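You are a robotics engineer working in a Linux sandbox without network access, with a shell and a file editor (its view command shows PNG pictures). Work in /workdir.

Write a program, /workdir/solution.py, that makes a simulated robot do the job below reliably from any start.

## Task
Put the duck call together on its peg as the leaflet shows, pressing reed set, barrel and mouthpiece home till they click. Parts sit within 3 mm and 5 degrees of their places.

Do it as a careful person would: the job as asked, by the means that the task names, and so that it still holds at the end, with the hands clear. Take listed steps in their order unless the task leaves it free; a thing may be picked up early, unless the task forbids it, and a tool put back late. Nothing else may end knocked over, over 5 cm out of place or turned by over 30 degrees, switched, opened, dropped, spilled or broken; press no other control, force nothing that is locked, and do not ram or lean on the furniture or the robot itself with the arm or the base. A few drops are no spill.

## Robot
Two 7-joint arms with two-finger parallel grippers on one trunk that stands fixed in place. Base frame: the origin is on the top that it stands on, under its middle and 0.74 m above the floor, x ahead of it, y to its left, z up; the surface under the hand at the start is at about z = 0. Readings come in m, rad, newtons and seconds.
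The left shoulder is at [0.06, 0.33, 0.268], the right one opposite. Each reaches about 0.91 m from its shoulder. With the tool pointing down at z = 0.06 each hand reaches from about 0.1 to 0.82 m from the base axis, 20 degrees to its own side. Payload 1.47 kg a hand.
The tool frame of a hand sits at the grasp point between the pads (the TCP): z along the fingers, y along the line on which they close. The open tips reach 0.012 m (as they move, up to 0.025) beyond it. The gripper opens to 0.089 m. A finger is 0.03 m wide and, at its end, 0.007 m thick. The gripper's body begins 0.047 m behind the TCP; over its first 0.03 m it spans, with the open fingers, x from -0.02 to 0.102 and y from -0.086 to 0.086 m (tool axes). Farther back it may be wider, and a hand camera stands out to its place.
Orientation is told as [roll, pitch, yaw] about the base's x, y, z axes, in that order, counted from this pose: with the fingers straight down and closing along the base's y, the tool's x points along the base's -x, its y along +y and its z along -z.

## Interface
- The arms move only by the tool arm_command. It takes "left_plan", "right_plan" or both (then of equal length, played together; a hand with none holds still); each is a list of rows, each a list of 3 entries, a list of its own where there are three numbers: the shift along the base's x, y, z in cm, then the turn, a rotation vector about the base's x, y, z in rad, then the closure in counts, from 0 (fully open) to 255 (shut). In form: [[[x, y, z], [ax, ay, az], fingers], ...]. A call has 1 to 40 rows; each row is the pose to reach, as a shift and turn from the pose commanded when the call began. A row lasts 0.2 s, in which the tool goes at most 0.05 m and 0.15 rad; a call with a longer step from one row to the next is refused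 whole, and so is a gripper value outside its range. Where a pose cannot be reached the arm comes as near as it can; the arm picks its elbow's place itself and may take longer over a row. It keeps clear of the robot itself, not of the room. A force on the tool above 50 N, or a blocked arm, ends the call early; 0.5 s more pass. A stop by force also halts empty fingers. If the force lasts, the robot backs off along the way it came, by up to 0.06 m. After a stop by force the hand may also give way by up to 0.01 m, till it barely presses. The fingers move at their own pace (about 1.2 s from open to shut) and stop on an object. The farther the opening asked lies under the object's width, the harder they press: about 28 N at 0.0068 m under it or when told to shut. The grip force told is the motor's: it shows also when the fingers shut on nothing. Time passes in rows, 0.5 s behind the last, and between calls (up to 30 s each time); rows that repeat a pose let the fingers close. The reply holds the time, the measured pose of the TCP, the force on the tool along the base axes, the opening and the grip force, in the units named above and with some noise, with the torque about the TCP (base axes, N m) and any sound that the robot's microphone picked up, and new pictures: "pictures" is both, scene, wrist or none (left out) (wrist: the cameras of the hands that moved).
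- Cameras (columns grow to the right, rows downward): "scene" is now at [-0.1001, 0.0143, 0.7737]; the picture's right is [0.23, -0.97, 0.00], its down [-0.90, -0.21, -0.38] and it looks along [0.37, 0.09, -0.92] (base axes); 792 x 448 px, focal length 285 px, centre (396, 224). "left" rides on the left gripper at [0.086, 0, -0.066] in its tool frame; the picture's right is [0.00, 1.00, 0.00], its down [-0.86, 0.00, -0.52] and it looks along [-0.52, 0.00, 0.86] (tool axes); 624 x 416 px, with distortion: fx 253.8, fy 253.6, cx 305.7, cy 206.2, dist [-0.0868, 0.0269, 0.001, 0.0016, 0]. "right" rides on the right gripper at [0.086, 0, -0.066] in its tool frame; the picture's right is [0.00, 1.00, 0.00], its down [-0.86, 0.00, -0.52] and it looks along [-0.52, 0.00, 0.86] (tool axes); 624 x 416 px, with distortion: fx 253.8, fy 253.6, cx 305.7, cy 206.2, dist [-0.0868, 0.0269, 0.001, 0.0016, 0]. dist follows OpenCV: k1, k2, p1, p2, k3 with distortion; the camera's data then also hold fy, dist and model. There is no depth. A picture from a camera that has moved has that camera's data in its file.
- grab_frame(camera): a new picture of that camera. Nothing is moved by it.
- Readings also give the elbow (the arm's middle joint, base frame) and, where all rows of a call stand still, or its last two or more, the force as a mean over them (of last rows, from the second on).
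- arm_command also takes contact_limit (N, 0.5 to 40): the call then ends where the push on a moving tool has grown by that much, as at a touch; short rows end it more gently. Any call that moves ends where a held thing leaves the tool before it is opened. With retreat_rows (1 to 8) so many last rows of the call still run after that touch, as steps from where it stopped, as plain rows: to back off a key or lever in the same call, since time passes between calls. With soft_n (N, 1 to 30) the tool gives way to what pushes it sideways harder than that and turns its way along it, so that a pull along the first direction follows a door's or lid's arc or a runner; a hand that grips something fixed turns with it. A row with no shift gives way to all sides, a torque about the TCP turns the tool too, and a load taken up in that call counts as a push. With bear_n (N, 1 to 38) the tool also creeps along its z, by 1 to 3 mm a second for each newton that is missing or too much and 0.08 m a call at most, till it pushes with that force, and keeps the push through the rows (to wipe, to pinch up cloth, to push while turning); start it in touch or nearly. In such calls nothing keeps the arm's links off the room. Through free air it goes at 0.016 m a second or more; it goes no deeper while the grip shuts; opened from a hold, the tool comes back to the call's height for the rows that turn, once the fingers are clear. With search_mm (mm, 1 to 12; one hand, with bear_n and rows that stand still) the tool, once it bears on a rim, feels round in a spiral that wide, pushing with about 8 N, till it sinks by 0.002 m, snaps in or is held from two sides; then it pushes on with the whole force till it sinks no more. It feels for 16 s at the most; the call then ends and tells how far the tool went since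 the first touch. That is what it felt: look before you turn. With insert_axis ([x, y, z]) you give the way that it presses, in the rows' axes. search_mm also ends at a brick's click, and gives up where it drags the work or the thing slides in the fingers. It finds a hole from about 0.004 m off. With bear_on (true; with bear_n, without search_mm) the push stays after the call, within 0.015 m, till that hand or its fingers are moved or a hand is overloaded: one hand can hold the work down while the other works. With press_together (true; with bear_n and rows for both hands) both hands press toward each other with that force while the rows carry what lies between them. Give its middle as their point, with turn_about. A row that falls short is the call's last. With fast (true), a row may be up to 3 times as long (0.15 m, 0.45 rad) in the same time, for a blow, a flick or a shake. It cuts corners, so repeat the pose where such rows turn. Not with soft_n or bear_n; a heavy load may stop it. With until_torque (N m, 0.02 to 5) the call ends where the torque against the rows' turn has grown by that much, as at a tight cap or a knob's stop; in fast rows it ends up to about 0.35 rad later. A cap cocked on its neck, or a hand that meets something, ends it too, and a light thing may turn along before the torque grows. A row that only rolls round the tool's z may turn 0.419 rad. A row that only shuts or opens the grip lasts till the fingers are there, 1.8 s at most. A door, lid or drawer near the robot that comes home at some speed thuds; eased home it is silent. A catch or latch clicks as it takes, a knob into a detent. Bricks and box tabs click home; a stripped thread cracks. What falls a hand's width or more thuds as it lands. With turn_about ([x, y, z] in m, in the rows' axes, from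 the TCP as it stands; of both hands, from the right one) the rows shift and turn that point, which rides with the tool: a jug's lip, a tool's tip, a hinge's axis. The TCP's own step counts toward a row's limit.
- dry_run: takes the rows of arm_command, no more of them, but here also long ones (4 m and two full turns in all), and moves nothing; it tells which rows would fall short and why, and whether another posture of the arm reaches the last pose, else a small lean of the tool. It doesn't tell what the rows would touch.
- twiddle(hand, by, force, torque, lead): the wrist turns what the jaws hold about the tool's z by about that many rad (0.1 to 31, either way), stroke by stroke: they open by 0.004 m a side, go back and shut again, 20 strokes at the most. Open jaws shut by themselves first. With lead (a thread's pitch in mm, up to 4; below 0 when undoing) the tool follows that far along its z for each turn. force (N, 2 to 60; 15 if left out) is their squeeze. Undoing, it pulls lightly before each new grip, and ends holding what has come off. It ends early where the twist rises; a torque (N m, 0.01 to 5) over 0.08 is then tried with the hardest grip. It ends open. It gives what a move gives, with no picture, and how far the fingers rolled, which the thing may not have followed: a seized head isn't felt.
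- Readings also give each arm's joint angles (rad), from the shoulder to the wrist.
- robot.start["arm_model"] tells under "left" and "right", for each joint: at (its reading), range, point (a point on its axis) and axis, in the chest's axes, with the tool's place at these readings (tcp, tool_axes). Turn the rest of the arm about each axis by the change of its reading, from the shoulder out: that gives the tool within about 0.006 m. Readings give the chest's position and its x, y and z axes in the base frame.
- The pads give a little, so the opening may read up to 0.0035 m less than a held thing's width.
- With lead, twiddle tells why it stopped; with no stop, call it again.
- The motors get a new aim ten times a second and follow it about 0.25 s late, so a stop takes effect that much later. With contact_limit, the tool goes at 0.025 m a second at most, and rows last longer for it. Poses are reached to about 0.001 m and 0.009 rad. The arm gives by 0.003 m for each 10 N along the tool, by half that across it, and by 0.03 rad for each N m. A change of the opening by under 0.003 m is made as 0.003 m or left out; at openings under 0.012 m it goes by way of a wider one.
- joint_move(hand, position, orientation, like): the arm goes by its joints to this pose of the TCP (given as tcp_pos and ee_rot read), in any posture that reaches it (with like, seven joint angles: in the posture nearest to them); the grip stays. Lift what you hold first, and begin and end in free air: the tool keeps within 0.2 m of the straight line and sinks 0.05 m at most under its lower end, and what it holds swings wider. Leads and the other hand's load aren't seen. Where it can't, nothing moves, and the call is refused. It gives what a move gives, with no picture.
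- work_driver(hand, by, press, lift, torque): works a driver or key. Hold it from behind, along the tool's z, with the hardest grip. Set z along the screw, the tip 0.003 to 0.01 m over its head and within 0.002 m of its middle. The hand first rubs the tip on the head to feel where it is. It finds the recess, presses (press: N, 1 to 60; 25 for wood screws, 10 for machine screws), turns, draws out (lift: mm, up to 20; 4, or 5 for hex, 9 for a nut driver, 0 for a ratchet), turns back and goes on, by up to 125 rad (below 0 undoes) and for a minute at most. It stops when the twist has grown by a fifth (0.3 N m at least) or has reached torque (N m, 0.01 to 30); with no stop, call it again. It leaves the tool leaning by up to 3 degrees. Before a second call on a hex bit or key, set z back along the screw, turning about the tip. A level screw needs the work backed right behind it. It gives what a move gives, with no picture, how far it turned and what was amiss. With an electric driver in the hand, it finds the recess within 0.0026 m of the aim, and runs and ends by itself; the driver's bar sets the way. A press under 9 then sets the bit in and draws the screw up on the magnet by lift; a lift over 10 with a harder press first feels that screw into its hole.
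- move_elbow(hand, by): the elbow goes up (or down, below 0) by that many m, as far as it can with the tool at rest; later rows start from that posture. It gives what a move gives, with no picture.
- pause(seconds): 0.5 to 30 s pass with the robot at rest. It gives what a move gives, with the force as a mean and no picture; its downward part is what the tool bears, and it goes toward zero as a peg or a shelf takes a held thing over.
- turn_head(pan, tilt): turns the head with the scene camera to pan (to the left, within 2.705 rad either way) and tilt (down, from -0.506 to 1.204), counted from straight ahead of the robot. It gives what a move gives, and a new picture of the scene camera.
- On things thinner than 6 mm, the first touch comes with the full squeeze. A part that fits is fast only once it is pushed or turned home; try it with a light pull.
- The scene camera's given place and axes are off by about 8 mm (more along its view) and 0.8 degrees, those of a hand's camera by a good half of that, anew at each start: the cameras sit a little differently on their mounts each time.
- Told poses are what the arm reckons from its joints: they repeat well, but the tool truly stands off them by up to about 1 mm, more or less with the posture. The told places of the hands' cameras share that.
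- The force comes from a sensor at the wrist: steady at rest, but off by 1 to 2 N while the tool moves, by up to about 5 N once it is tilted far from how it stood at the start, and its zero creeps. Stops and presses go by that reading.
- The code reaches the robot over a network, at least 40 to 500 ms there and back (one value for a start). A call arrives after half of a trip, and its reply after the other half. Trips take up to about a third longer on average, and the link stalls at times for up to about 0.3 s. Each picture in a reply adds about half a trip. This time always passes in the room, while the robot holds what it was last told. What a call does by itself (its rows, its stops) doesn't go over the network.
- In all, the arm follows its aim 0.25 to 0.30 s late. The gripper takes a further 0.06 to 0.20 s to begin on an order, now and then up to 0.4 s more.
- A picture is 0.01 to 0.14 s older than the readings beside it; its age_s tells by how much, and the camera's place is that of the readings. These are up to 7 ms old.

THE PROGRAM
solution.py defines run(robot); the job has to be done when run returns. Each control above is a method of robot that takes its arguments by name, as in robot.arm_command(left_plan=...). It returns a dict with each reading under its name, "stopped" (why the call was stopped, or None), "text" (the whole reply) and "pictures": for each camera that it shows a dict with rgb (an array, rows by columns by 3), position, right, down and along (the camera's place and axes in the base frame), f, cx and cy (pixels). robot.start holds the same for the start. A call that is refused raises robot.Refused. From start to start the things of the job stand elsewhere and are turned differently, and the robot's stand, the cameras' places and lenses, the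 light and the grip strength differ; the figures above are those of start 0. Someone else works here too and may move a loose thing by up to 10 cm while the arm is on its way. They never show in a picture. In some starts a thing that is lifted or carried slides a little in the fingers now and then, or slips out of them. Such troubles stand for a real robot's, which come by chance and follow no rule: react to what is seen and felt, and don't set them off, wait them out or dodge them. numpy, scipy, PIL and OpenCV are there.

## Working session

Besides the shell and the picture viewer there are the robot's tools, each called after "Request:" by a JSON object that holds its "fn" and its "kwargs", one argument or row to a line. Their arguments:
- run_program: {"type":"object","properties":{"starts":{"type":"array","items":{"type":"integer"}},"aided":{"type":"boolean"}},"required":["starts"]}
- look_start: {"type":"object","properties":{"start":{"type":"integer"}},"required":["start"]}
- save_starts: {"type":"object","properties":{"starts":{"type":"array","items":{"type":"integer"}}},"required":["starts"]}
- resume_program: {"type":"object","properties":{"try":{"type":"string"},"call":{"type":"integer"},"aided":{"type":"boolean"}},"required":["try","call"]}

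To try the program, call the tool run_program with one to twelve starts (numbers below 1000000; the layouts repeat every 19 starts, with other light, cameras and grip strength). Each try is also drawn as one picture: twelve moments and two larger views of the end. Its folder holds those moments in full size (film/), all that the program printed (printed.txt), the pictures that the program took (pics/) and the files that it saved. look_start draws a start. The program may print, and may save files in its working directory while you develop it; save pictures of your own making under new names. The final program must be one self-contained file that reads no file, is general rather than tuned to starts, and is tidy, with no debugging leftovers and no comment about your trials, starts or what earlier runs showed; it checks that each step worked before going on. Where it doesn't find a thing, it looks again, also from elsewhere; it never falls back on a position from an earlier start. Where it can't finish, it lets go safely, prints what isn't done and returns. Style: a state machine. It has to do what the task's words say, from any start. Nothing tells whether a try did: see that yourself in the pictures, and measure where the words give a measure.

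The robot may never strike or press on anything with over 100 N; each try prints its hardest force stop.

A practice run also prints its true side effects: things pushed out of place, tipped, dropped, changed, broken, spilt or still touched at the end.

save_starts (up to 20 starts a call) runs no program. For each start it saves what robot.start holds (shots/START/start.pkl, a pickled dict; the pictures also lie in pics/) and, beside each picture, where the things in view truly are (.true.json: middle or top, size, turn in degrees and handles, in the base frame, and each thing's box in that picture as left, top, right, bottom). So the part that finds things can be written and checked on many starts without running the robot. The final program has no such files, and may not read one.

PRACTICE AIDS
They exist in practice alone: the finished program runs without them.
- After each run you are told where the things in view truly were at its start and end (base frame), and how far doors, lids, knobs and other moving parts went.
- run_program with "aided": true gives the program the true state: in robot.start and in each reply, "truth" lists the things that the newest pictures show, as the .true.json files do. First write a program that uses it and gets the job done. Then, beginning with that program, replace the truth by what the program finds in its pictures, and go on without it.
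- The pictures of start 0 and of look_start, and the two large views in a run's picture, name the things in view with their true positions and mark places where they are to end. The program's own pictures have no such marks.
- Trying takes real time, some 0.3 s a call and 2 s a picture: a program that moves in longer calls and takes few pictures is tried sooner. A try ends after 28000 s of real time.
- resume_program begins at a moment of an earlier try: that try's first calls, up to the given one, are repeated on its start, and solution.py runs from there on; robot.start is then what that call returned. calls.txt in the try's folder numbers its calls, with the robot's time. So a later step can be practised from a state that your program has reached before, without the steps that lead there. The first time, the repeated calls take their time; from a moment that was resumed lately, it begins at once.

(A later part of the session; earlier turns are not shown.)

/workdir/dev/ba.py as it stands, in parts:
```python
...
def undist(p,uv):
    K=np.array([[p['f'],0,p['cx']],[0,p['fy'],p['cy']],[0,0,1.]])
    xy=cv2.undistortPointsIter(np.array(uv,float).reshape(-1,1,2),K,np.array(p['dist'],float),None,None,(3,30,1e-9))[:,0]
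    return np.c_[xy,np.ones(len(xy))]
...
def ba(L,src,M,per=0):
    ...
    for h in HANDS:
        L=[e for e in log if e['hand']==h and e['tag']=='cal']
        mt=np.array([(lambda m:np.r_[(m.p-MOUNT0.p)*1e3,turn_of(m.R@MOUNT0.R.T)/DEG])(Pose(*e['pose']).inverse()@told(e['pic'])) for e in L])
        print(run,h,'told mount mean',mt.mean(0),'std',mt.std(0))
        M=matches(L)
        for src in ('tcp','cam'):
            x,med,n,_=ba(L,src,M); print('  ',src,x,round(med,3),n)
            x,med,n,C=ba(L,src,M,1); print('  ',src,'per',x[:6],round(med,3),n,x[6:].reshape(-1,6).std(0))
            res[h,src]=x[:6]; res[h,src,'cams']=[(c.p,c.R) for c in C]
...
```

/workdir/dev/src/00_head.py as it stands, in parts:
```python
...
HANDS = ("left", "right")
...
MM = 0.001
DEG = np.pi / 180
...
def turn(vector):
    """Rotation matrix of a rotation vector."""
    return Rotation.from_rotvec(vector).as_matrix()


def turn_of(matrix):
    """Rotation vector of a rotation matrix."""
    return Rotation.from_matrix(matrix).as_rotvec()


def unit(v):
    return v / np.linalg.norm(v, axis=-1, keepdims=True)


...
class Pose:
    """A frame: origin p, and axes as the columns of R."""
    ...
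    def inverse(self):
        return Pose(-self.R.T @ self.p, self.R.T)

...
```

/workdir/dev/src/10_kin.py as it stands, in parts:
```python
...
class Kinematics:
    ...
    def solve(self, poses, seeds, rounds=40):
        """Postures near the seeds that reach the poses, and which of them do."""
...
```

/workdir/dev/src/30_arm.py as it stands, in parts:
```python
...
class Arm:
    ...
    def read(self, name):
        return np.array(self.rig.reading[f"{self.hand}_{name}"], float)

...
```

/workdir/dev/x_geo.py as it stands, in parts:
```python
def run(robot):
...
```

View /workdir/view/a.png

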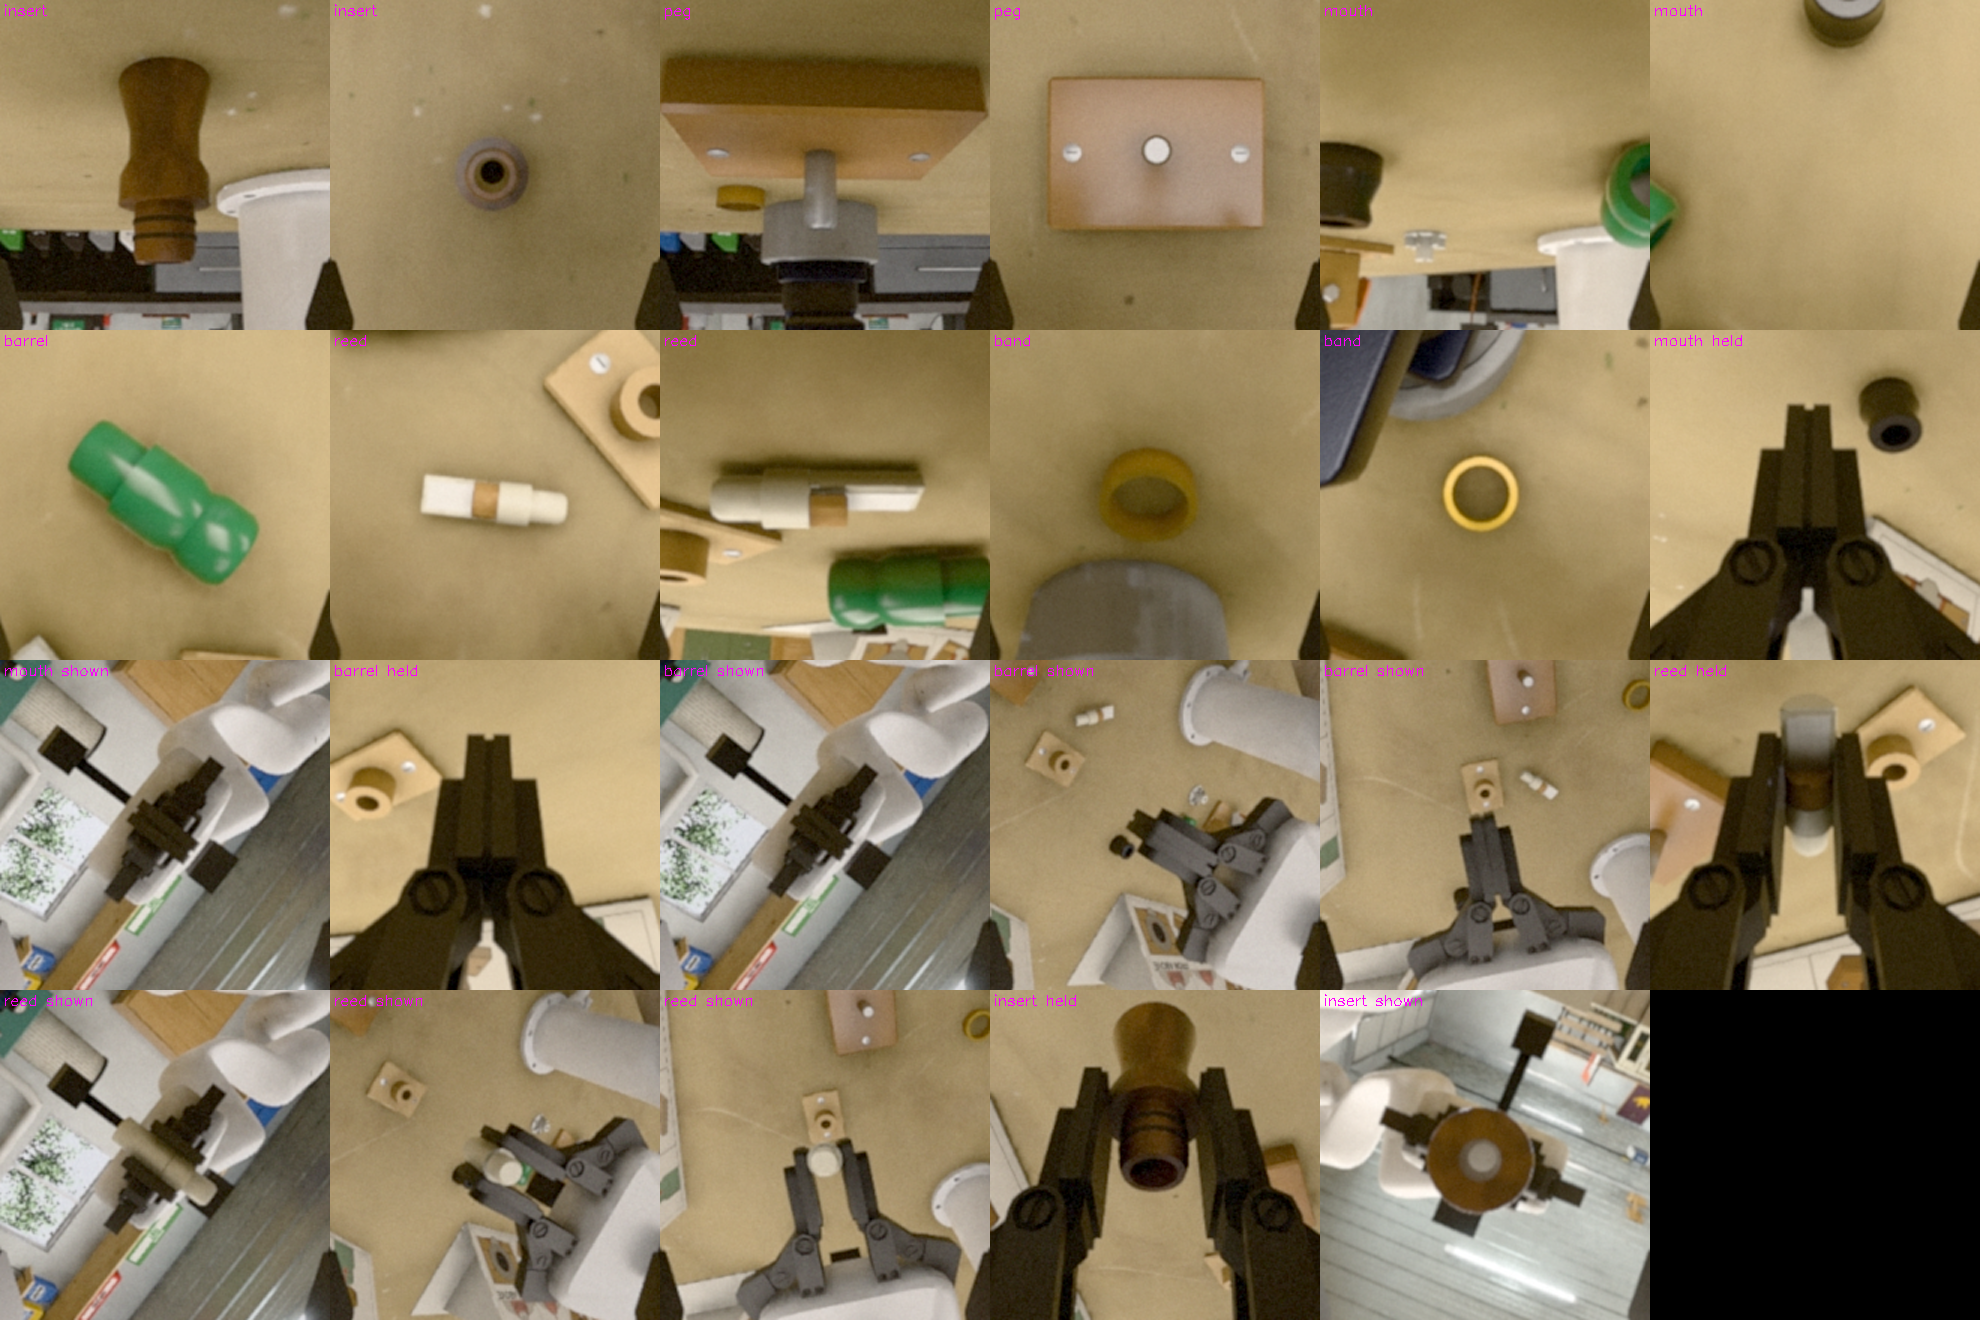

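```bash
cd /workdir; python3 - <<'EOF'
s=open('dev/ba.py').read()
s=s.replace("for src in ('tcp','cam'):\n            x,med,n,_=ba(L,src,M); print('  ',src,x,round(med,3),n)","for src in ('tcp',):")
s=s.replace("        print(run,h,'told mount mean',mt.mean(0),'std',mt.std(0))\n","")
s=s.replace("print('  ',src,'per',x[:6],round(med,3),n,x[6:].reshape(-1,6).std(0))","print(run[-8:],h,x[:6],round(med,2),int(n[0]),round(float(n[2]),2))")
s=s.replace("e['tag']=='cal'","e['tag'] in ('cal','survey')")
open('dev/ba.py','w').write(s)
EOF
python3 dev/ba.py runs/006_start* 2>&1
```

```text
6_start1 left [-4.439  0.176  3.998 -0.329 -0.222  0.379] 0.22 298 0.8
6_start1 right [-0.177 -1.243 -4.065  0.128 -0.083  0.215] 0.3 234 -0.28
_start10 left [ 1.919  3.243 -6.367  0.194 -0.378  0.171] 0.2 342 0.56
_start10 right [ 2.23   0.371 -2.603 -0.135 -0.096 -0.43 ] 0.19 366 0.33
_start11 left [-5.203 -0.522  4.937 -0.107 -0.082  0.104] 0.32 378 -0.27
_start11 right [ 6.456  2.74  -7.759  0.172 -0.482  0.047] 0.31 384 0.02
_start12 left [-3.294  1.618  5.293 -0.318 -0.157  0.329] 0.24 210 0.67
_start12 right [-0.916  0.137 -2.34   0.243  0.043  0.063] 0.28 270 -0.01
6_start2 left [-0.361  0.111 -4.46  -0.218 -0.137 -0.35 ] 0.24 335 0.6
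6_start2 right [-1.686  1.752 -8.954  0.101  0.281 -0.558] 0.18 319 0.6
6_start3 left [-2.904 -2.202 -1.755 -0.121  0.069 -0.263] 0.24 176 0.24
6_start3 right [-2.342 -0.848  4.123 -0.112  0.522  0.506] 0.19 292 0.54
6_start4 left [-0.656  3.295  5.358  0.171  0.485 -0.315] 0.17 510 0.04
6_start4 right [-2.694 -1.655  4.374  0.17   0.213  0.475] 0.26 312 0.32
6_start5 left [ 6.023 -2.649 -8.849  0.077  0.248  0.796] 0.2 430 0.12
6_start5 right [ 4.21  -1.761  7.34  -0.24  -0.117  0.037] 0.13 334 0.17
6_start6 left [-1.711 -1.928  2.272  0.133 -0.078 -0.72 ] 0.21 415 0.04
6_start6 right [-2.415 -1.811  1.624 -0.542  0.227  0.316] 0.24 244 0.03
6_start7 left [-4.255 -1.23   4.635 -0.181 -0.321  0.045] 0.22 289 -0.39
6_start7 right [ 3.8    1.43   3.067  0.278 -0.192  0.525] 0.19 338 -0.5
6_start8 left [-10.476  -0.067  11.265  -0.36    0.257  -0.336] 0.18 301 0.14
6_start8 right [ 3.451  2.559 -4.061  0.318 -0.342  0.315] 0.15 285 -0.43
6_start9 left [ 1.069  3.225 -2.905 -0.118  0.035  0.222] 0.26 248 -0.07
6_start9 right [ 1.946  0.75  -7.575  0.036  0.302  0.388] 0.26 222 0.7
```

```bash
cd /workdir; cat > dev/src/40_view.py <<'EOF'
# ---------------------------------------------------------------- pictures

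NOMINAL_MOUNT = Pose((0.0865, 0, -0.0661),
                     turn(turn_of([[0, -0.856, -0.517], [1, 0, 0], [0, -0.517, 0.856]])))


class View:
    """A picture of a hand camera, with the tool's pose and opening when it was taken."""

    def __init__(self, picture, tool, opening, mount):
        self.tool, self.opening, self.mount = tool, opening, mount
        self.focal = np.array([picture["f"], picture.get("fy", picture["f"])])
        self.centre = np.array([picture["cx"], picture["cy"]])
        self.dist = np.array(picture.get("dist", np.zeros(5)), float)
        self.rgb = cv2.GaussianBlur(picture["rgb"].astype(np.float32), (0, 0), 0.7)
        self.height, self.width = self.rgb.shape[:2]

    @property
    def camera(self):
        return self.tool @ self.mount

    def pixels(self, points):
        """Pixels of points given in the camera's frame."""
        x, y = np.clip(points[..., :2] / np.maximum(points[..., 2:], 0.005), -2.5, 2.5).T
        k1, k2, p1, p2, k3 = self.dist
        r2 = x * x + y * y
        radial = 1 + r2 * (k1 + r2 * (k2 + r2 * k3))
        bent = (x * radial + 2 * p1 * x * y + p2 * (r2 + 2 * x * x),
                y * radial + 2 * p2 * x * y + p1 * (r2 + 2 * y * y))
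        return np.transpose(bent) * self.focal + self.centre

    def project(self, points):
        return self.pixels(self.camera.inverse()(points))

    def at_height(self, pixels, z):
        """Where the pixels' rays meet the level z."""
        seen = (np.reshape(pixels, (-1, 1, 2)) - self.centre) / self.focal
        xy = cv2.undistortPoints(seen, np.eye(3), self.dist)[:, 0]
        camera = self.camera
        rays = np.c_[xy, np.ones(len(xy))] @ camera.R.T
        return camera.p + rays * ((z - camera.p[2]) / np.minimum(rays[:, 2], -1e-3))[:, None]

    def inside(self, pixels, border=3):
        return ((pixels >= border) & (pixels < (self.width - border, self.height - border))).all(-1)


def sample(image, pixels):
    """Interpolated values of an image at an n x m x 2 array of pixels."""
    return cv2.remap(image, pixels.astype(np.float32), None, cv2.INTER_LINEAR,
                     borderMode=cv2.BORDER_REPLICATE)


def find_steps(image, pixels, normals, reach):
    """Along each normal, the offset of the strongest step and its size.

    In a one-channel image only falling steps count; in a colour image any change does.
    """
    side = 3 if reach < 4 else 5
    offsets = np.arange(-2 * reach - side, 2 * reach + side + 1) / 2
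    lines = sample(image, pixels[:, None] + offsets[:, None] * normals[:, None])
    kernel = np.r_[np.ones(side), 0, -np.ones(side)] / side
    step = ndimage.correlate1d(lines, kernel, axis=1)[:, side:-side]
    step = np.linalg.norm(step, axis=2) if step.ndim == 3 else step
    offsets = offsets[side:-side]
    best = np.clip((step * (1 - 0.3 * (offsets / reach) ** 2)).argmax(1), 1, len(offsets) - 2)
    before, peak, after = (step[np.arange(len(best)), best + k] for k in (-1, 0, 1))
    bend = np.minimum(before - 2 * peak + after, -1e-6)
    return offsets[best] + np.clip(0.5 * (before - after) / bend, -1, 1) / 2, peak


def adjust(pixels_of, x, normals, offsets, weights, spread, scale):
    """Robust least squares: parameters that move an outline by the offsets along its normals.

    The parameters are held near zero within their spreads. A common swelling of the outline, as
    blur and sharpening make it, is solved for as well. Returns them and the offsets left over.
    """
    here = pixels_of(x)
    J = np.transpose([((pixels_of(x + 0.01 * d) - here) * normals).sum(1) / 0.01
                      for d in np.diag(spread)] + [np.full(len(here), 0.3)])
    left = offsets
    for soft in (4, 2, 1, 1):
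        w = weights / (1 + (left / (soft * scale)) ** 2) / (2 * scale) ** 2
        step = np.linalg.solve((J.T * w) @ J + np.eye(len(x) + 1),
                               (J.T * w) @ offsets - np.r_[x / spread, 0])
        left = offsets - J @ step
    return x + step[:-1] * spread, left


EOF
cat > dev/fingers.py <<'EOF'
import sys; sys.path.insert(0,'dev')
from ba import *
exec(open('dev/src/40_view.py').read())
data=[]
for run in ['runs/005_start0']+sorted(glob.glob('runs/006_start*')):
    log=pickle.load(open(run+'/log.pkl','rb')); res=pickle.load(open(run+'/ba.pkl','rb'))
    for h in HANDS:
        L=[e for e in log if e['hand']==h and e['tag'] in('cal','survey')]
        med=np.median([e['pic']['rgb'] for e in L],0)
        data.append((run,h,res[h,'tcp'],View(dict(L[0]['pic'],rgb=med),Pose(),0.0887,NOMINAL_MOUNT),L))
def mount(x): return Pose(NOMINAL_MOUNT.p+x[:3]*MM,turn(x[3:6]*DEG)@NOMINAL_MOUNT.R)
if __name__=='__main__':
    v=data[0][3]; M=mount(data[0][2])
    def hit(u,vv,ax,val):
        uv=np.array([[30+(u+.5)/2.8-.5,250+(vv-704+.5)/2.8-.5]]); d=M.R@undist(data[0][4][0]['pic'],uv)[0]; return (M.p+d*(val-M.p[ax])/d[ax])*1e3
    for n,u,vv in [('A',208,1035),('B',333,838),('C',338,836),('D',390,748),('E',432,747),('K1',75,1110),('K2',118,1060),('K3',165,1042),('K4',25,1160)]: print(n,hit(u,vv,0,0.015))
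    for n,u,vv in [('F',443,756),('G',484,875),('H',392,1120)]: print(n,hit(u,vv,1,-0.04435))
    for n,u,vv in [('F',1079,758),('G',1043,878),('H',1122,1125)]: print(n,hit(u,vv,1,0.04435))
EOF
python3 dev/fingers.py
```

```text
A [ 15.    -51.84  -27.728]
B [ 15.    -51.494  -4.812]
C [ 15.    -51.021  -4.495]
D [ 15.    -51.283  10.52 ]
E [ 15.    -45.387  10.894]
K1 [ 15.    -59.276 -33.831]
K2 [ 15.    -58.759 -30.016]
K3 [ 15.    -55.529 -28.442]
K4 [ 15.    -60.214 -37.098]
F [ 13.14  -44.35   11.061]
G [-13.217 -44.35   10.933]
H [-13.488 -44.35  -23.787]
F [13.411 44.35  11.1  ]
G [-11.684  44.35    9.891]
H [-14.247  44.35  -23.51 ]
```

```bash
cd /workdir; cat > dev/t2.py <<'EOF'
import sys; sys.path.insert(0,'dev')
from fingers import *
def lines(g):
    return np.array([[(g[0],g[1],-26),(g[0],g[1],-7)],[(g[2],g[3],-2),(g[2],g[3],9)],[(g[4],46.6,g[5]),(g[4],50.0,g[5])],[(11,g[6],g[7]),(-11,g[6],g[7])],[(g[8],g[9],8),(g[8],g[9],-21)]])*MM
N=[14,8,4,12,16]
def pts(g):
    L=lines(g); P=np.vstack([np.linspace(a,b,n) for (a,b),n in zip(L,N)]); T=np.vstack([np.tile(unit(b-a),(n,1)) for (a,b),n in zip(L,N)])
    return np.vstack([P,P*(1,-1,1)]),np.vstack([T,-T*(1,-1,1)])
def outline(v,x,g):
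    P,T=pts(g); B=mount(x).inverse(); uv=v.pixels(B(P)); t=unit(v.pixels(B(P+1e-4*T))-uv); return uv,np.c_[-t[:,1],t[:,0]]
g0=np.array([15,51.7,15,51.2,15,10.7,44.35,11,-13.3,44.35])
obs=[]
for run,h,xb,v,L in data:
    x=xb.copy(); dark=-v.rgb.mean(2)
    for reach in (8,4,2):
        uv,n=outline(v,x,g0); off,pk=find_steps(dark,uv,n,reach)
        x=xb+adjust(lambda d:outline(v,xb+d,g0)[0],x-xb,n,off,(pk>10)*1.,np.array([3,3,3,.3,.3,.3]),0.3)[0]
    obs.append((uv+off[:,None]*n,n,pk))
def res(z):
    g=z[:10]; out=[(g-g0)/2]
    for i,(run,h,xb,v,L) in enumerate(data):
        x=z[10+7*i:17+7*i]; uv,_=outline(v,x[:6],g); e,n,pk=obs[i]
        out+=[(((e-uv)*n).sum(1)-x[6])/0.25,(x[:6]-xb)/[.5,.5,.7,.06,.06,.08],[x[6]/0.3]]
    return np.concatenate(out)
r=least_squares(res,np.r_[g0,np.concatenate([np.r_[d[2],0] for d in data])],loss='soft_l1',max_nfev=12)
g=r.x[:10]; print(g.round(2).tolist()); D=r.x[10:].reshape(-1,7); dd=D[:,:6]-np.array([d[2] for d in data]); print('vs BA mean',dd.mean(0),'std',dd.std(0),'swell',D[:,6].mean(),D[:,6].std())
print('left',dd[::2].mean(0),'right',dd[1::2].mean(0))
E=np.array([((obs[i][0]-outline(data[i][3],D[i,:6],g)[0])*obs[i][1]).sum(1)-D[i,6] for i in range(len(data))]); print(E.mean(0).round(2)); print(E.std())
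# finger-only estimates
F=[]
for i,(run,h,xb,v,L) in enumerate(data):
    e,n,pk=obs[i]; x=least_squares(lambda x:np.r_[(((e-outline(v,x[:6],g)[0])*n).sum(1)-x[6])/0.2,x/[5,3,6,.35,.35,.35,.3]],np.zeros(7),loss='soft_l1').x; F.append(x[:6]-xb)
    m1,m2=mount(x),mount(xb); F[-1]=np.r_[F[-1],[np.linalg.norm(v.pixels(m1.inverse()([p]))-v.pixels(m2.inverse()([p]))) for p in ((0,0,0.02),(0,0,0.1))]]
F=np.array(F); print('finger only vs BA',F.mean(0),F.std(0))
EOF
time python3 dev/t2.py
```

```text
[15.04, 52.78, 15.74, 51.47, 13.96, 9.81, 44.59, 10.88, -13.5, 44.08]
vs BA mean [ 0.018 -0.032  0.035  0.014  0.031  0.04 ] std [0.831 0.098 0.793 0.102 0.312 0.072] swell 0.038767607748055925 0.13961891156586753
left [ 0.173 -0.04  -0.133 -0.028 -0.032  0.071] right [-0.137 -0.023  0.203  0.056  0.093  0.008]
[ 0.01  0.02  0.01  0.02  0.03  0.03  0.03  0.04  0.04  0.04  0.03  0.03  0.04  0.04  0.14  0.12  0.13  0.12  0.1   0.1   0.09  0.07  0.    0.01  0.03  0.02  0.05  0.05  0.02  0.03  0.03  0.05  0.04
  0.04  0.04  0.02  0.   -0.05  0.   -0.02 -0.03 -0.03 -0.01 -0.02 -0.   -0.02 -0.02 -0.03 -0.04 -0.04 -0.05 -0.03  0.    0.    0.03  0.06  0.06  0.06  0.06  0.05  0.05  0.04  0.05  0.04  0.04  0.03
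  0.02  0.02  0.03  0.02  0.02  0.03  0.02  0.03  0.03  0.02 -0.04 -0.03  0.01  0.01  0.04  0.05  0.05  0.03  0.03  0.02  0.01 -0.   -0.02 -0.06 -0.08 -0.13 -0.09 -0.05 -0.03 -0.04 -0.01 -0.02 -0.
 -0.01  0.02  0.04  0.04  0.06  0.08  0.06  0.08  0.09]
0.3867785645019918
finger only vs BA [-0.003 -0.032  0.047  0.014  0.022  0.04   0.922  0.759] [0.697 0.336 0.975 0.13  0.283 0.103 0.631 0.509]
real	0m12.509s
user	0m14.151s
sys	0m0.266s
```

```bash
cd /workdir; cat >> dev/t2.py <<'EOF'
for i in range(len(data)): print(data[i][0][-7:],data[i][1][0],E[i].std().round(2),dd[i].round(2),np.array([E[i][a:b].mean() for a,b in zip(np.cumsum([0]+N+N)[:-1],np.cumsum(N+N))]).round(1))
EOF
python3 dev/t2.py | tail -26
```

```text
_start0 l 0.15 [ 0.38 -0.13 -0.66 -0.09 -0.18  0.06] [ 0.2 -0.1 -0.1  0.1  0.  -0.1 -0.1 -0.2  0.  -0.1]
_start0 r 0.09 [-0.03 -0.05 -0.02 -0.   -0.02  0.07] [ 0.  -0.   0.1  0.1 -0.1  0.  -0.   0.1  0.  -0. ]
_start1 l 0.16 [-0.01  0.07  0.43 -0.05  0.11 -0.04] [ 0.1  0.4 -0.  -0.   0.1 -0.2  0.2  0.1 -0.  -0. ]
_start1 r 0.23 [-1.08  0.09  0.91 -0.01  0.16  0.01] [-0.  -0.  -0.5  0.3 -0.1  0.2 -0.  -0.4  0.4  0. ]
start10 l 0.12 [-0.42 -0.15  0.67 -0.01  0.35  0.1 ] [ 0.   0.1  0.2  0.1 -0.1 -0.   0.  -0.1  0.1 -0.1]
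start10 r 0.69 [ 1.55  0.02 -1.3   0.01 -0.43  0.  ] [ 0.  -0.4  1.8 -1.   0.   0.1 -0.3  1.8 -1.   0.1]
start11 l 0.66 [ 1.13 -0.05 -1.47 -0.15 -0.69  0.14] [ 0.  -0.   1.6 -1.1  0.1 -0.  -0.3  1.5 -1.   0. ]
start11 r 0.2 [-2.09 -0.13  1.55 -0.01  0.44  0.04] [ 0.2  0.2  0.4  0.  -0.2  0.1  0.   0.2  0.4  0.2]
start12 l 0.16 [ 0.33 -0.35  0.15  0.03  0.12  0.1 ] [ 0.1  0.1  0.  -0.   0.2 -0.2  0.1 -0.3 -0.1 -0. ]
start12 r 0.16 [ 0.38 -0.05 -0.38  0.11  0.02 -0.05] [ 0.1 -0.3 -0.  -0.   0.   0.1 -0.3 -0.1  0.   0.1]
_start2 l 0.11 [ 0.19  0.05  0.05 -0.03  0.26  0.01] [ 0.1 -0.1 -0.   0.   0.   0.1 -0.2  0.  -0.   0. ]
_start2 r 0.11 [-0.21 -0.05  0.35 -0.18  0.11  0.17] [ 0.1 -0.1 -0.  -0.   0.1 -0.1  0.1 -0.1 -0.1  0. ]
_start3 l 1.07 [-1.97  0.14  1.7   0.13  0.64 -0.01] [-0.1  0.9 -2.9  1.6 -0.3  0.4  0.5 -2.7  1.3 -0.2]
_start3 r 0.14 [ 0.45 -0.07 -0.09  0.1   0.13  0.01] [-0.1  0.  -0.2 -0.1  0.1  0.1 -0.1 -0.2 -0.1  0.1]
_start4 l 0.12 [ 0.19 -0.08 -0.11 -0.07 -0.07  0.11] [-0.   0.2  0.1  0.1  0.  -0.1  0.1 -0.1 -0.1 -0. ]
_start4 r 0.66 [-0.88 -0.06  1.37  0.29  0.67 -0.07] [-0.2  0.6 -1.8  1.2 -0.1  0.1  0.6 -1.2  0.6  0.1]
_start5 l 0.19 [ 0.08 -0.08 -0.13 -0.06  0.02  0.04] [ 0.1 -0.2  0.2  0.2 -0.   0.  -0.4  0.2  0.1 -0.2]
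_start5 r 0.09 [ 0.61 -0.04 -0.33 -0.04 -0.05  0.03] [ 0.  -0.   0.   0.  -0.  -0.1  0.1  0.1  0.1 -0.1]
_start6 l 0.16 [-0.15 -0.01 -0.13 -0.03 -0.04  0.19] [-0.   0.1 -0.1  0.   0.   0.1 -0.4 -0.1 -0.1  0.1]
_start6 r 0.14 [-0.38  0.13  0.31  0.12  0.   -0.09] [-0.2  0.1 -0.1 -0.1 -0.   0.1  0.  -0.   0.   0.1]
_start7 l 0.11 [ 0.52 -0.   -0.53 -0.05 -0.16  0.15] [-0.1  0.2 -0.1  0.   0.   0.1 -0.1 -0.  -0.1  0.1]
_start7 r 0.11 [ 0.3  -0.08 -0.26  0.1  -0.04  0.05] [ 0.  -0.1  0.2  0.1 -0.1  0.1 -0.1  0.1  0.1 -0. ]
_start8 l 0.63 [ 0.7   0.03 -0.16 -0.07 -0.1   0.04] [ 0.5  1.8 -0.2 -0.   0.1  0.2  1.7 -0.2 -0.1 -0. ]
_start8 r 0.11 [-0.41 -0.01  0.27  0.18  0.01 -0.07] [-0.1 -0.   0.  -0.  -0.1  0.1 -0.  -0.   0.   0.1]
_start9 l 0.6 [ 1.28  0.06 -1.55  0.09 -0.67  0.06] [-0.1 -0.3  1.6 -0.8  0.   0.  -0.5  1.4 -0.9  0.1]
_start9 r 0.11 [ 0.   -0.    0.27  0.07  0.21 -0.01] [-0.1 -0.   0.1  0.  -0.1  0.1 -0.  -0.   0.   0.1]
```

```bash
cd /workdir; cat >> dev/t2.py <<'EOF'
ims=[]
for i in (0,5,6,12,15,22):
    v=data[i][3]; uv,_=outline(v,D[i,:6],g); o=np.round(uv[24]).astype(int)-[45,20]
    im=cv2.resize((255*(v.rgb[o[1]:o[1]+85,o[0]:o[0]+85]/255)**0.5).astype(np.uint8),None,fx=6,fy=6,interpolation=cv2.INTER_CUBIC)
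    for p,c in ((uv,(255,0,255)),(obs[i][0],(0,255,0))):
        for q in p: cv2.circle(im,tuple(np.round((q-o+.5)*6-.5).astype(int).tolist()),2,c,-1)
    ims.append(im)
cv2.imwrite('view/a.png',np.vstack([np.hstack(ims[i:i+3]) for i in (0,3)])[:,:,::-1])
EOF
python3 dev/t2.py >/dev/null
```

```text
(no output)
```

View /workdir/view/a.png

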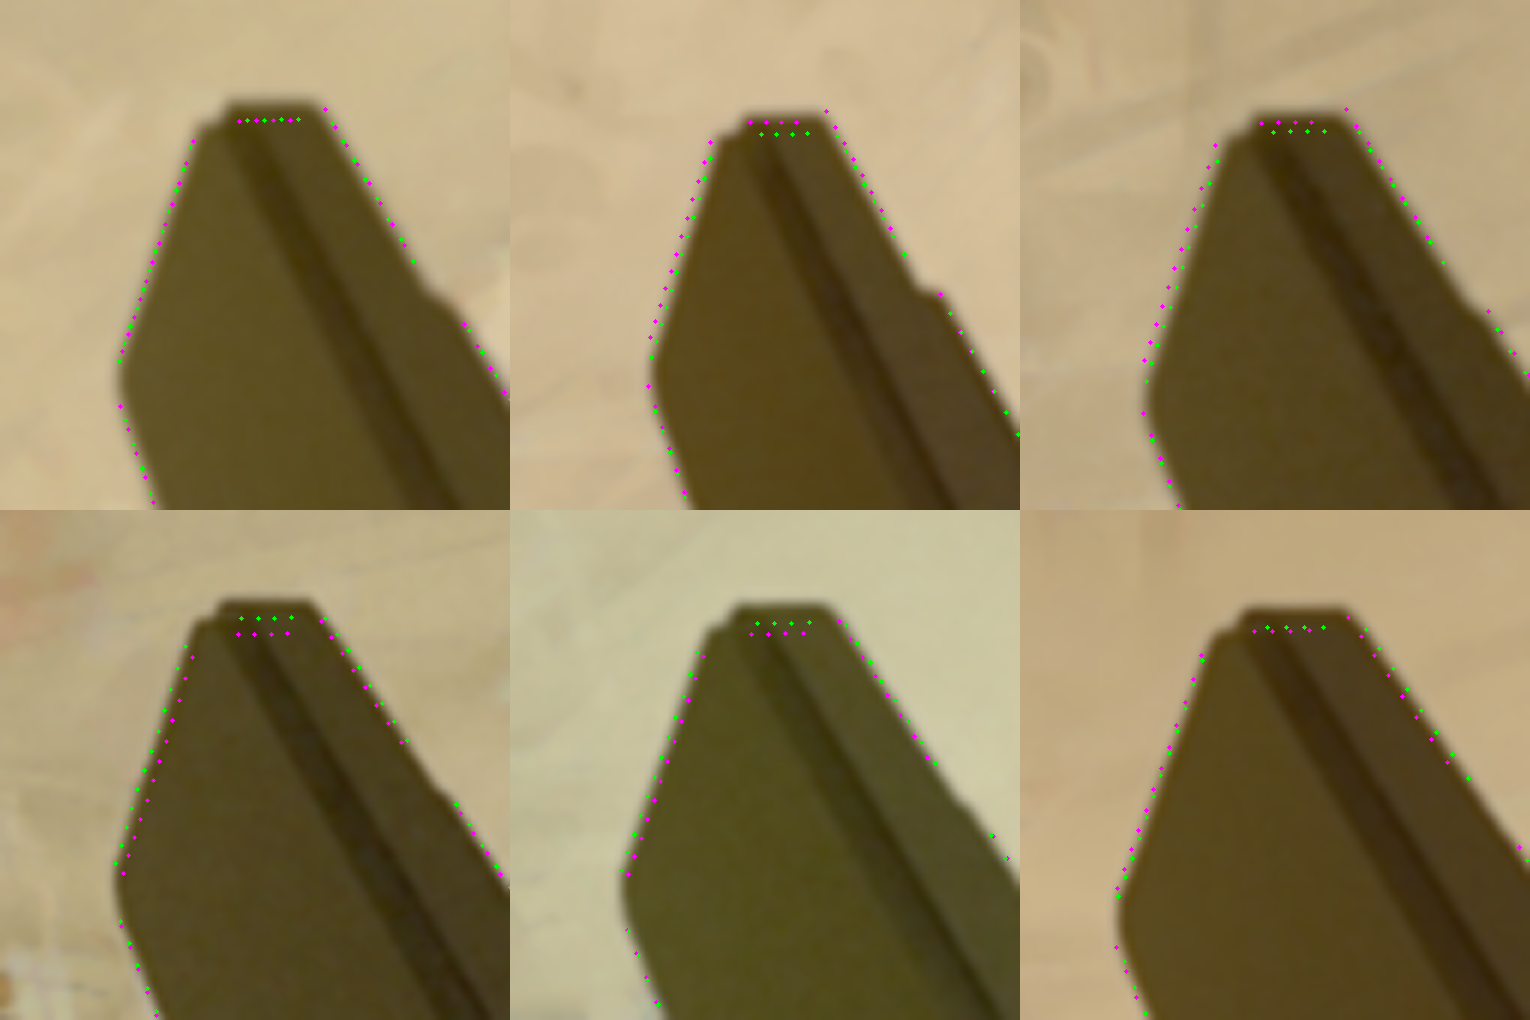

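```bash
cd /workdir; sed -i 's/\[(g\[4\],46.6,g\[5\]),(g\[4\],50.0,g\[5\])\]/[(g[4],49.8,g[5]),(g[4],46.8,g[5])]/; s/(g\[2\],g\[3\],-2),(g\[2\],g\[3\],9)/(g[2],g[3],-2),(g[2],g[3],8)/; s/(g\[0\],g\[1\],-26),(g\[0\],g\[1\],-7)/(g[0],g[1],-26),(g[0],g[1],-8)/; s/g0=np.array.*/g0=np.array([15,52.5,15,51.2,15,10.9,44.4,11,-13.3,44.35])/' dev/t2.py; python3 dev/t2.py | cut -c1-150 | sed -n '1,3p;8,14p;20,22p'
```

```text
[14.8, 53.11, 15.52, 51.64, 14.82, 10.76, 44.65, 10.96, -13.35, 43.99]
vs BA mean [-0.002 -0.041  0.003  0.005 -0.011  0.054] std [0.546 0.073 0.39  0.076 0.187 0.083] swell 0.012032008036433272 0.1580522134101184
left [ 0.14  -0.058 -0.104 -0.024 -0.059  0.085] right [-0.145 -0.024  0.11   0.034  0.037  0.023]
0.4766104712898605
finger only vs BA [-0.249 -0.355 -0.309 -0.081  0.215 -0.061  0.999  1.222] [0.9   0.909 1.213 0.254 0.526 0.281 0.621 0.57 ]
_start0 l 1.06 [ 0.59 -0.14 -0.62  0.06 -0.35  0.22] [-0.7 -1.  -0.1  1.   1.1  1.1  1.1 -0.1 -1.3 -1.3]
_start0 r 0.25 [-0.27 -0.04  0.05 -0.02  0.    0.09] [ 0.3 -0.5 -0.2  0.1 -0.   0.2 -0.4 -0.3  0.1 -0. ]
_start1 l 0.26 [ 0.02  0.04  0.24 -0.04  0.13 -0.06] [-0.1  0.6  0.1 -0.1  0.1 -0.4  0.4  0.2 -0.1 -0. ]
_start1 r 0.21 [-0.86  0.05  0.54 -0.   -0.   -0.01] [-0.   0.2 -0.1 -0.2 -0.1  0.4  0.1 -0.3 -0.1  0.1]
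start10 l 0.37 [-0.37 -0.15  0.47 -0.02  0.27  0.12] [ 1.   0.  -0.4 -0.   0.1 -0.2  0.2  0.2 -0.2 -0.1]
_start2 l 0.08 [ 0.24 -0.01  0.02 -0.05  0.22  0.01] [ 0.1 -0.  -0.   0.1  0.1 -0.1 -0.1  0.1 -0.  -0. ]
_start2 r 0.16 [-0.17 -0.05  0.23 -0.21  0.08  0.2 ] [ 0.1 -0.   0.1 -0.1  0.1 -0.2  0.3 -0.  -0.1 -0. ]
_start3 l 0.68 [-1.22  0.05  0.61 -0.   -0.24 -0.01] [ 0.   0.6 -1.5 -1.3  0.   0.3  0.2 -1.3 -0.8  0.4]
```

```bash
cd /workdir; python3 - <<'EOF'
s=open('dev/t2.py').read()
s=s.replace("r=least_squares(res,np.r_[g0,np.concatenate([np.r_[d[2],0] for d in data])],loss='soft_l1',max_nfev=12)",
"""z=np.r_[g0,np.concatenate([np.r_[d[2],0] for d in data])]
for it in range(3):
    for i,(run,h,xb,v,L) in enumerate(data):
        uv,n=outline(v,z[10+7*i:16+7*i],z[:10]); off,pk=find_steps(-v.rgb.mean(2),uv,n,(7,3,2)[it]); obs[i]=(uv+off[:,None]*n,n,pk)
    r=least_squares(res,z,loss='soft_l1',max_nfev=25,x_scale=np.r_[np.ones(10),np.tile([1,1,1,.1,.1,.1,.2],len(data))]); z=r.x""")
open('dev/t2.py','w').write(s)
EOF
python3 dev/t2.py | cut -c1-150 | sed -n '1,3p;8,14p;20,24p'
```

```text
[8.4, 58.03, 16.3, 51.15, 15.37, 10.3, 44.15, 10.38, -13.91, 44.07]
vs BA mean [-0.084 -0.167  0.011 -0.032  0.024  0.004] std [0.638 0.245 0.94  0.066 0.023 0.098] swell -0.30950001229673857 0.110906242064744
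left [-0.027 -0.201 -0.232 -0.076  0.032  0.025] right [-0.14  -0.133  0.255  0.012  0.017 -0.016]
0.2701957441408798
finger only vs BA [-0.144 -0.292 -0.084 -0.067  0.085 -0.039  0.909  0.423] [0.676 0.413 0.947 0.087 0.083 0.147 0.621 0.255]
_start0 l 0.18 [ 0.08 -0.07 -1.13 -0.06  0.03  0.07] [ 0.1  0.1  0.   0.   0.1  0.  -0.1 -0.  -0.  -0.1]
_start0 r 0.29 [-0.17 -0.12 -0.16 -0.05  0.01  0.07] [ 0.1 -0.  -0.   0.  -0.   0.1  0.1 -0.1  0.  -0. ]
_start1 l 0.22 [-0.07  0.16  0.55 -0.    0.02 -0.02] [ 0.1  0.1 -0.1  0.   0.   0.  -0.   0.1 -0.  -0.1]
_start1 r 0.33 [-1.03  0.09  0.71 -0.01  0.04  0.02] [ 0.1 -0.1 -0.   0.  -0.   0.2  0.  -0.   0.   0. ]
start10 l 0.34 [-0.16 -0.42  1.05 -0.04  0.02 -0.01] [ 0.2  0.  -0.1  0.   0.   0.1 -0.   0.2 -0.1 -0. ]
_start2 l 0.32 [ 0.45  0.05  0.29 -0.04  0.03  0.02] [ 0.2  0.1  0.   0.   0.   0.1 -0.   0.  -0.  -0. ]
_start2 r 0.3 [-0.2   0.39  0.52 -0.05  0.02  0.29] [ 0.1 -0.   0.1 -0.  -0.   0.1  0.  -0.  -0.   0. ]
_start3 l 0.31 [-1.78 -0.1   1.32 -0.02  0.1  -0.03] [ 0.2  0.  -0.2  0.1  0.   0.1 -0.1  0.  -0.  -0.1]
_start3 r 0.24 [ 0.53 -0.28  0.13  0.02  0.02 -0.05] [ 0.  -0.  -0.  -0.   0.   0.1  0.  -0.   0.  -0. ]
_start4 l 0.23 [-0.06 -0.26 -0.26 -0.11  0.02  0.05] [ 0.1  0.1 -0.1  0.   0.1  0.  -0.1  0.1 -0.1 -0.1]
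```

```bash
cd /workdir; python3 - <<'EOF'
s=open('dev/t2.py').read()
a=s.index("def lines(g)"); b=s.index("N=[")
s=s[:a]+"""def lines(g):
    return np.array([[(g[0],g[1],-25),(g[0]+g[10],g[1]+g[11],-13)],[(g[2],g[3],-1),(g[2],g[3]+g[12],8)],[(g[4],49.6,g[5]),(g[4],46.8,g[5])],[(10,g[6],g[7]),(-11,g[6]+g[13],g[7])],[(g[8],g[9],7),(g[8],g[9]+g[14],-20)]])*MM
"""+s[b:]
s=s.replace("g0=np.array([15,52.5,15,51.2,15,10.9,44.4,11,-13.3,44.35])","g0=np.array([8.4,58,15.5,51.2,15.4,10.4,44.3,10.5,-13.7,44.2,0,0,0,0,0])")
s=s.replace("z[:10]","z[:15]").replace("z[10+7*i:17+7*i]","z[15+7*i:22+7*i]").replace("z[10+7*i:16+7*i]","z[15+7*i:21+7*i]").replace("np.ones(10)","np.ones(15)").replace("r.x[:10]","r.x[:15]").replace("r.x[10:]","r.x[15:]").replace("(7,3,2)","(4,2,2)")
open('dev/t2.py','w').write(s)
EOF
python3 dev/t2.py | cut -c1-200 | sed -n '1,14p;20,24p'
```

```text
[8.1, 58.15, 16.09, 51.16, 15.07, 10.36, 44.37, 10.5, -14.23, 44.35, 0.13, -0.17, -0.03, 0.05, -0.03]
vs BA mean [-0.085 -0.191 -0.002 -0.04   0.001 -0.003] std [0.641 0.256 0.934 0.072 0.024 0.096] swell -0.0025473137456436235 0.11134231552308507
left [-0.032 -0.244 -0.24  -0.09   0.006  0.01 ] right [-0.139 -0.138  0.236  0.01  -0.005 -0.017]
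[ 0.28 -0.    0.01  0.01  0.01 -0.01  0.02  0.01  0.03  0.03  0.03  0.05  0.03  0.03  0.    0.02 -0.    0.02  0.01  0.01  0.02 -0.03 -0.02 -0.02 -0.03 -0.04  0.01 -0.   -0.01 -0.01 -0.    0.01  0.01
  0.02  0.03  0.01  0.    0.    0.07  0.03  0.02  0.04  0.02  0.    0.04  0.04  0.01  0.02  0.    0.01  0.02 -0.01  0.03  0.03  0.31 -0.08 -0.06 -0.04 -0.04 -0.03 -0.03 -0.01 -0.01 -0.01  0.   -0.03
 -0.04 -0.03 -0.02 -0.02 -0.01 -0.01  0.01  0.02  0.01 -0.03  0.04  0.04  0.02  0.02 -0.02 -0.    0.01 -0.01 -0.   -0.01  0.01  0.    0.01 -0.02 -0.02 -0.02 -0.05 -0.03 -0.03 -0.04 -0.   -0.03 -0.
 -0.03 -0.04 -0.03 -0.03 -0.01 -0.02 -0.01 -0.01  0.  ]
0.10968324664597277
finger only vs BA [-0.086 -0.34  -0.004 -0.081  0.001 -0.056  0.938  0.435] [0.683 0.428 0.934 0.095 0.086 0.149 0.595 0.204]
_start0 l 0.09 [ 0.08 -0.13 -1.11 -0.09  0.    0.05] [ 0.   0.1 -0.   0.   0.  -0.  -0.1 -0.  -0.  -0.1]
_start0 r 0.07 [-0.17 -0.15 -0.17 -0.06 -0.01  0.06] [ 0.  -0.  -0.   0.  -0.  -0.   0.1 -0.1  0.  -0. ]
_start1 l 0.08 [-0.07  0.15  0.55 -0.01 -0.01 -0.03] [ 0.   0.1 -0.1  0.   0.  -0.  -0.   0.  -0.  -0.1]
_start1 r 0.09 [-1.05  0.11  0.68 -0.01  0.03  0.04] [ 0.  -0.1 -0.   0.  -0.   0.   0.  -0.   0.   0. ]
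start10 l 0.09 [-0.16 -0.42  1.02 -0.05 -0.   -0.02] [ 0.   0.1 -0.1  0.   0.  -0.  -0.   0.2 -0.1 -0. ]
_start2 l 0.1 [ 0.46  0.01  0.27 -0.04  0.    0.  ] [ 0.   0.1 -0.   0.   0.  -0.  -0.   0.  -0.  -0. ]
_start2 r 0.26 [-0.2   0.42  0.47 -0.04 -0.    0.3 ] [ 0.1 -0.   0.2 -0.   0.   0.1  0.  -0.  -0.   0. ]
_start3 l 0.12 [-1.78 -0.09  1.33 -0.03  0.07 -0.02] [ 0.1  0.  -0.2  0.1  0.   0.  -0.1  0.  -0.  -0.1]
_start3 r 0.07 [ 0.54 -0.29  0.13  0.02 -0.01 -0.05] [ 0.  -0.  -0.  -0.   0.  -0.   0.1  0.   0.  -0. ]
_start4 l 0.08 [-0.05 -0.3  -0.26 -0.14 -0.    0.03] [ 0.1  0.1 -0.   0.   0.1 -0.1 -0.1  0.1 -0.  -0.1]
```

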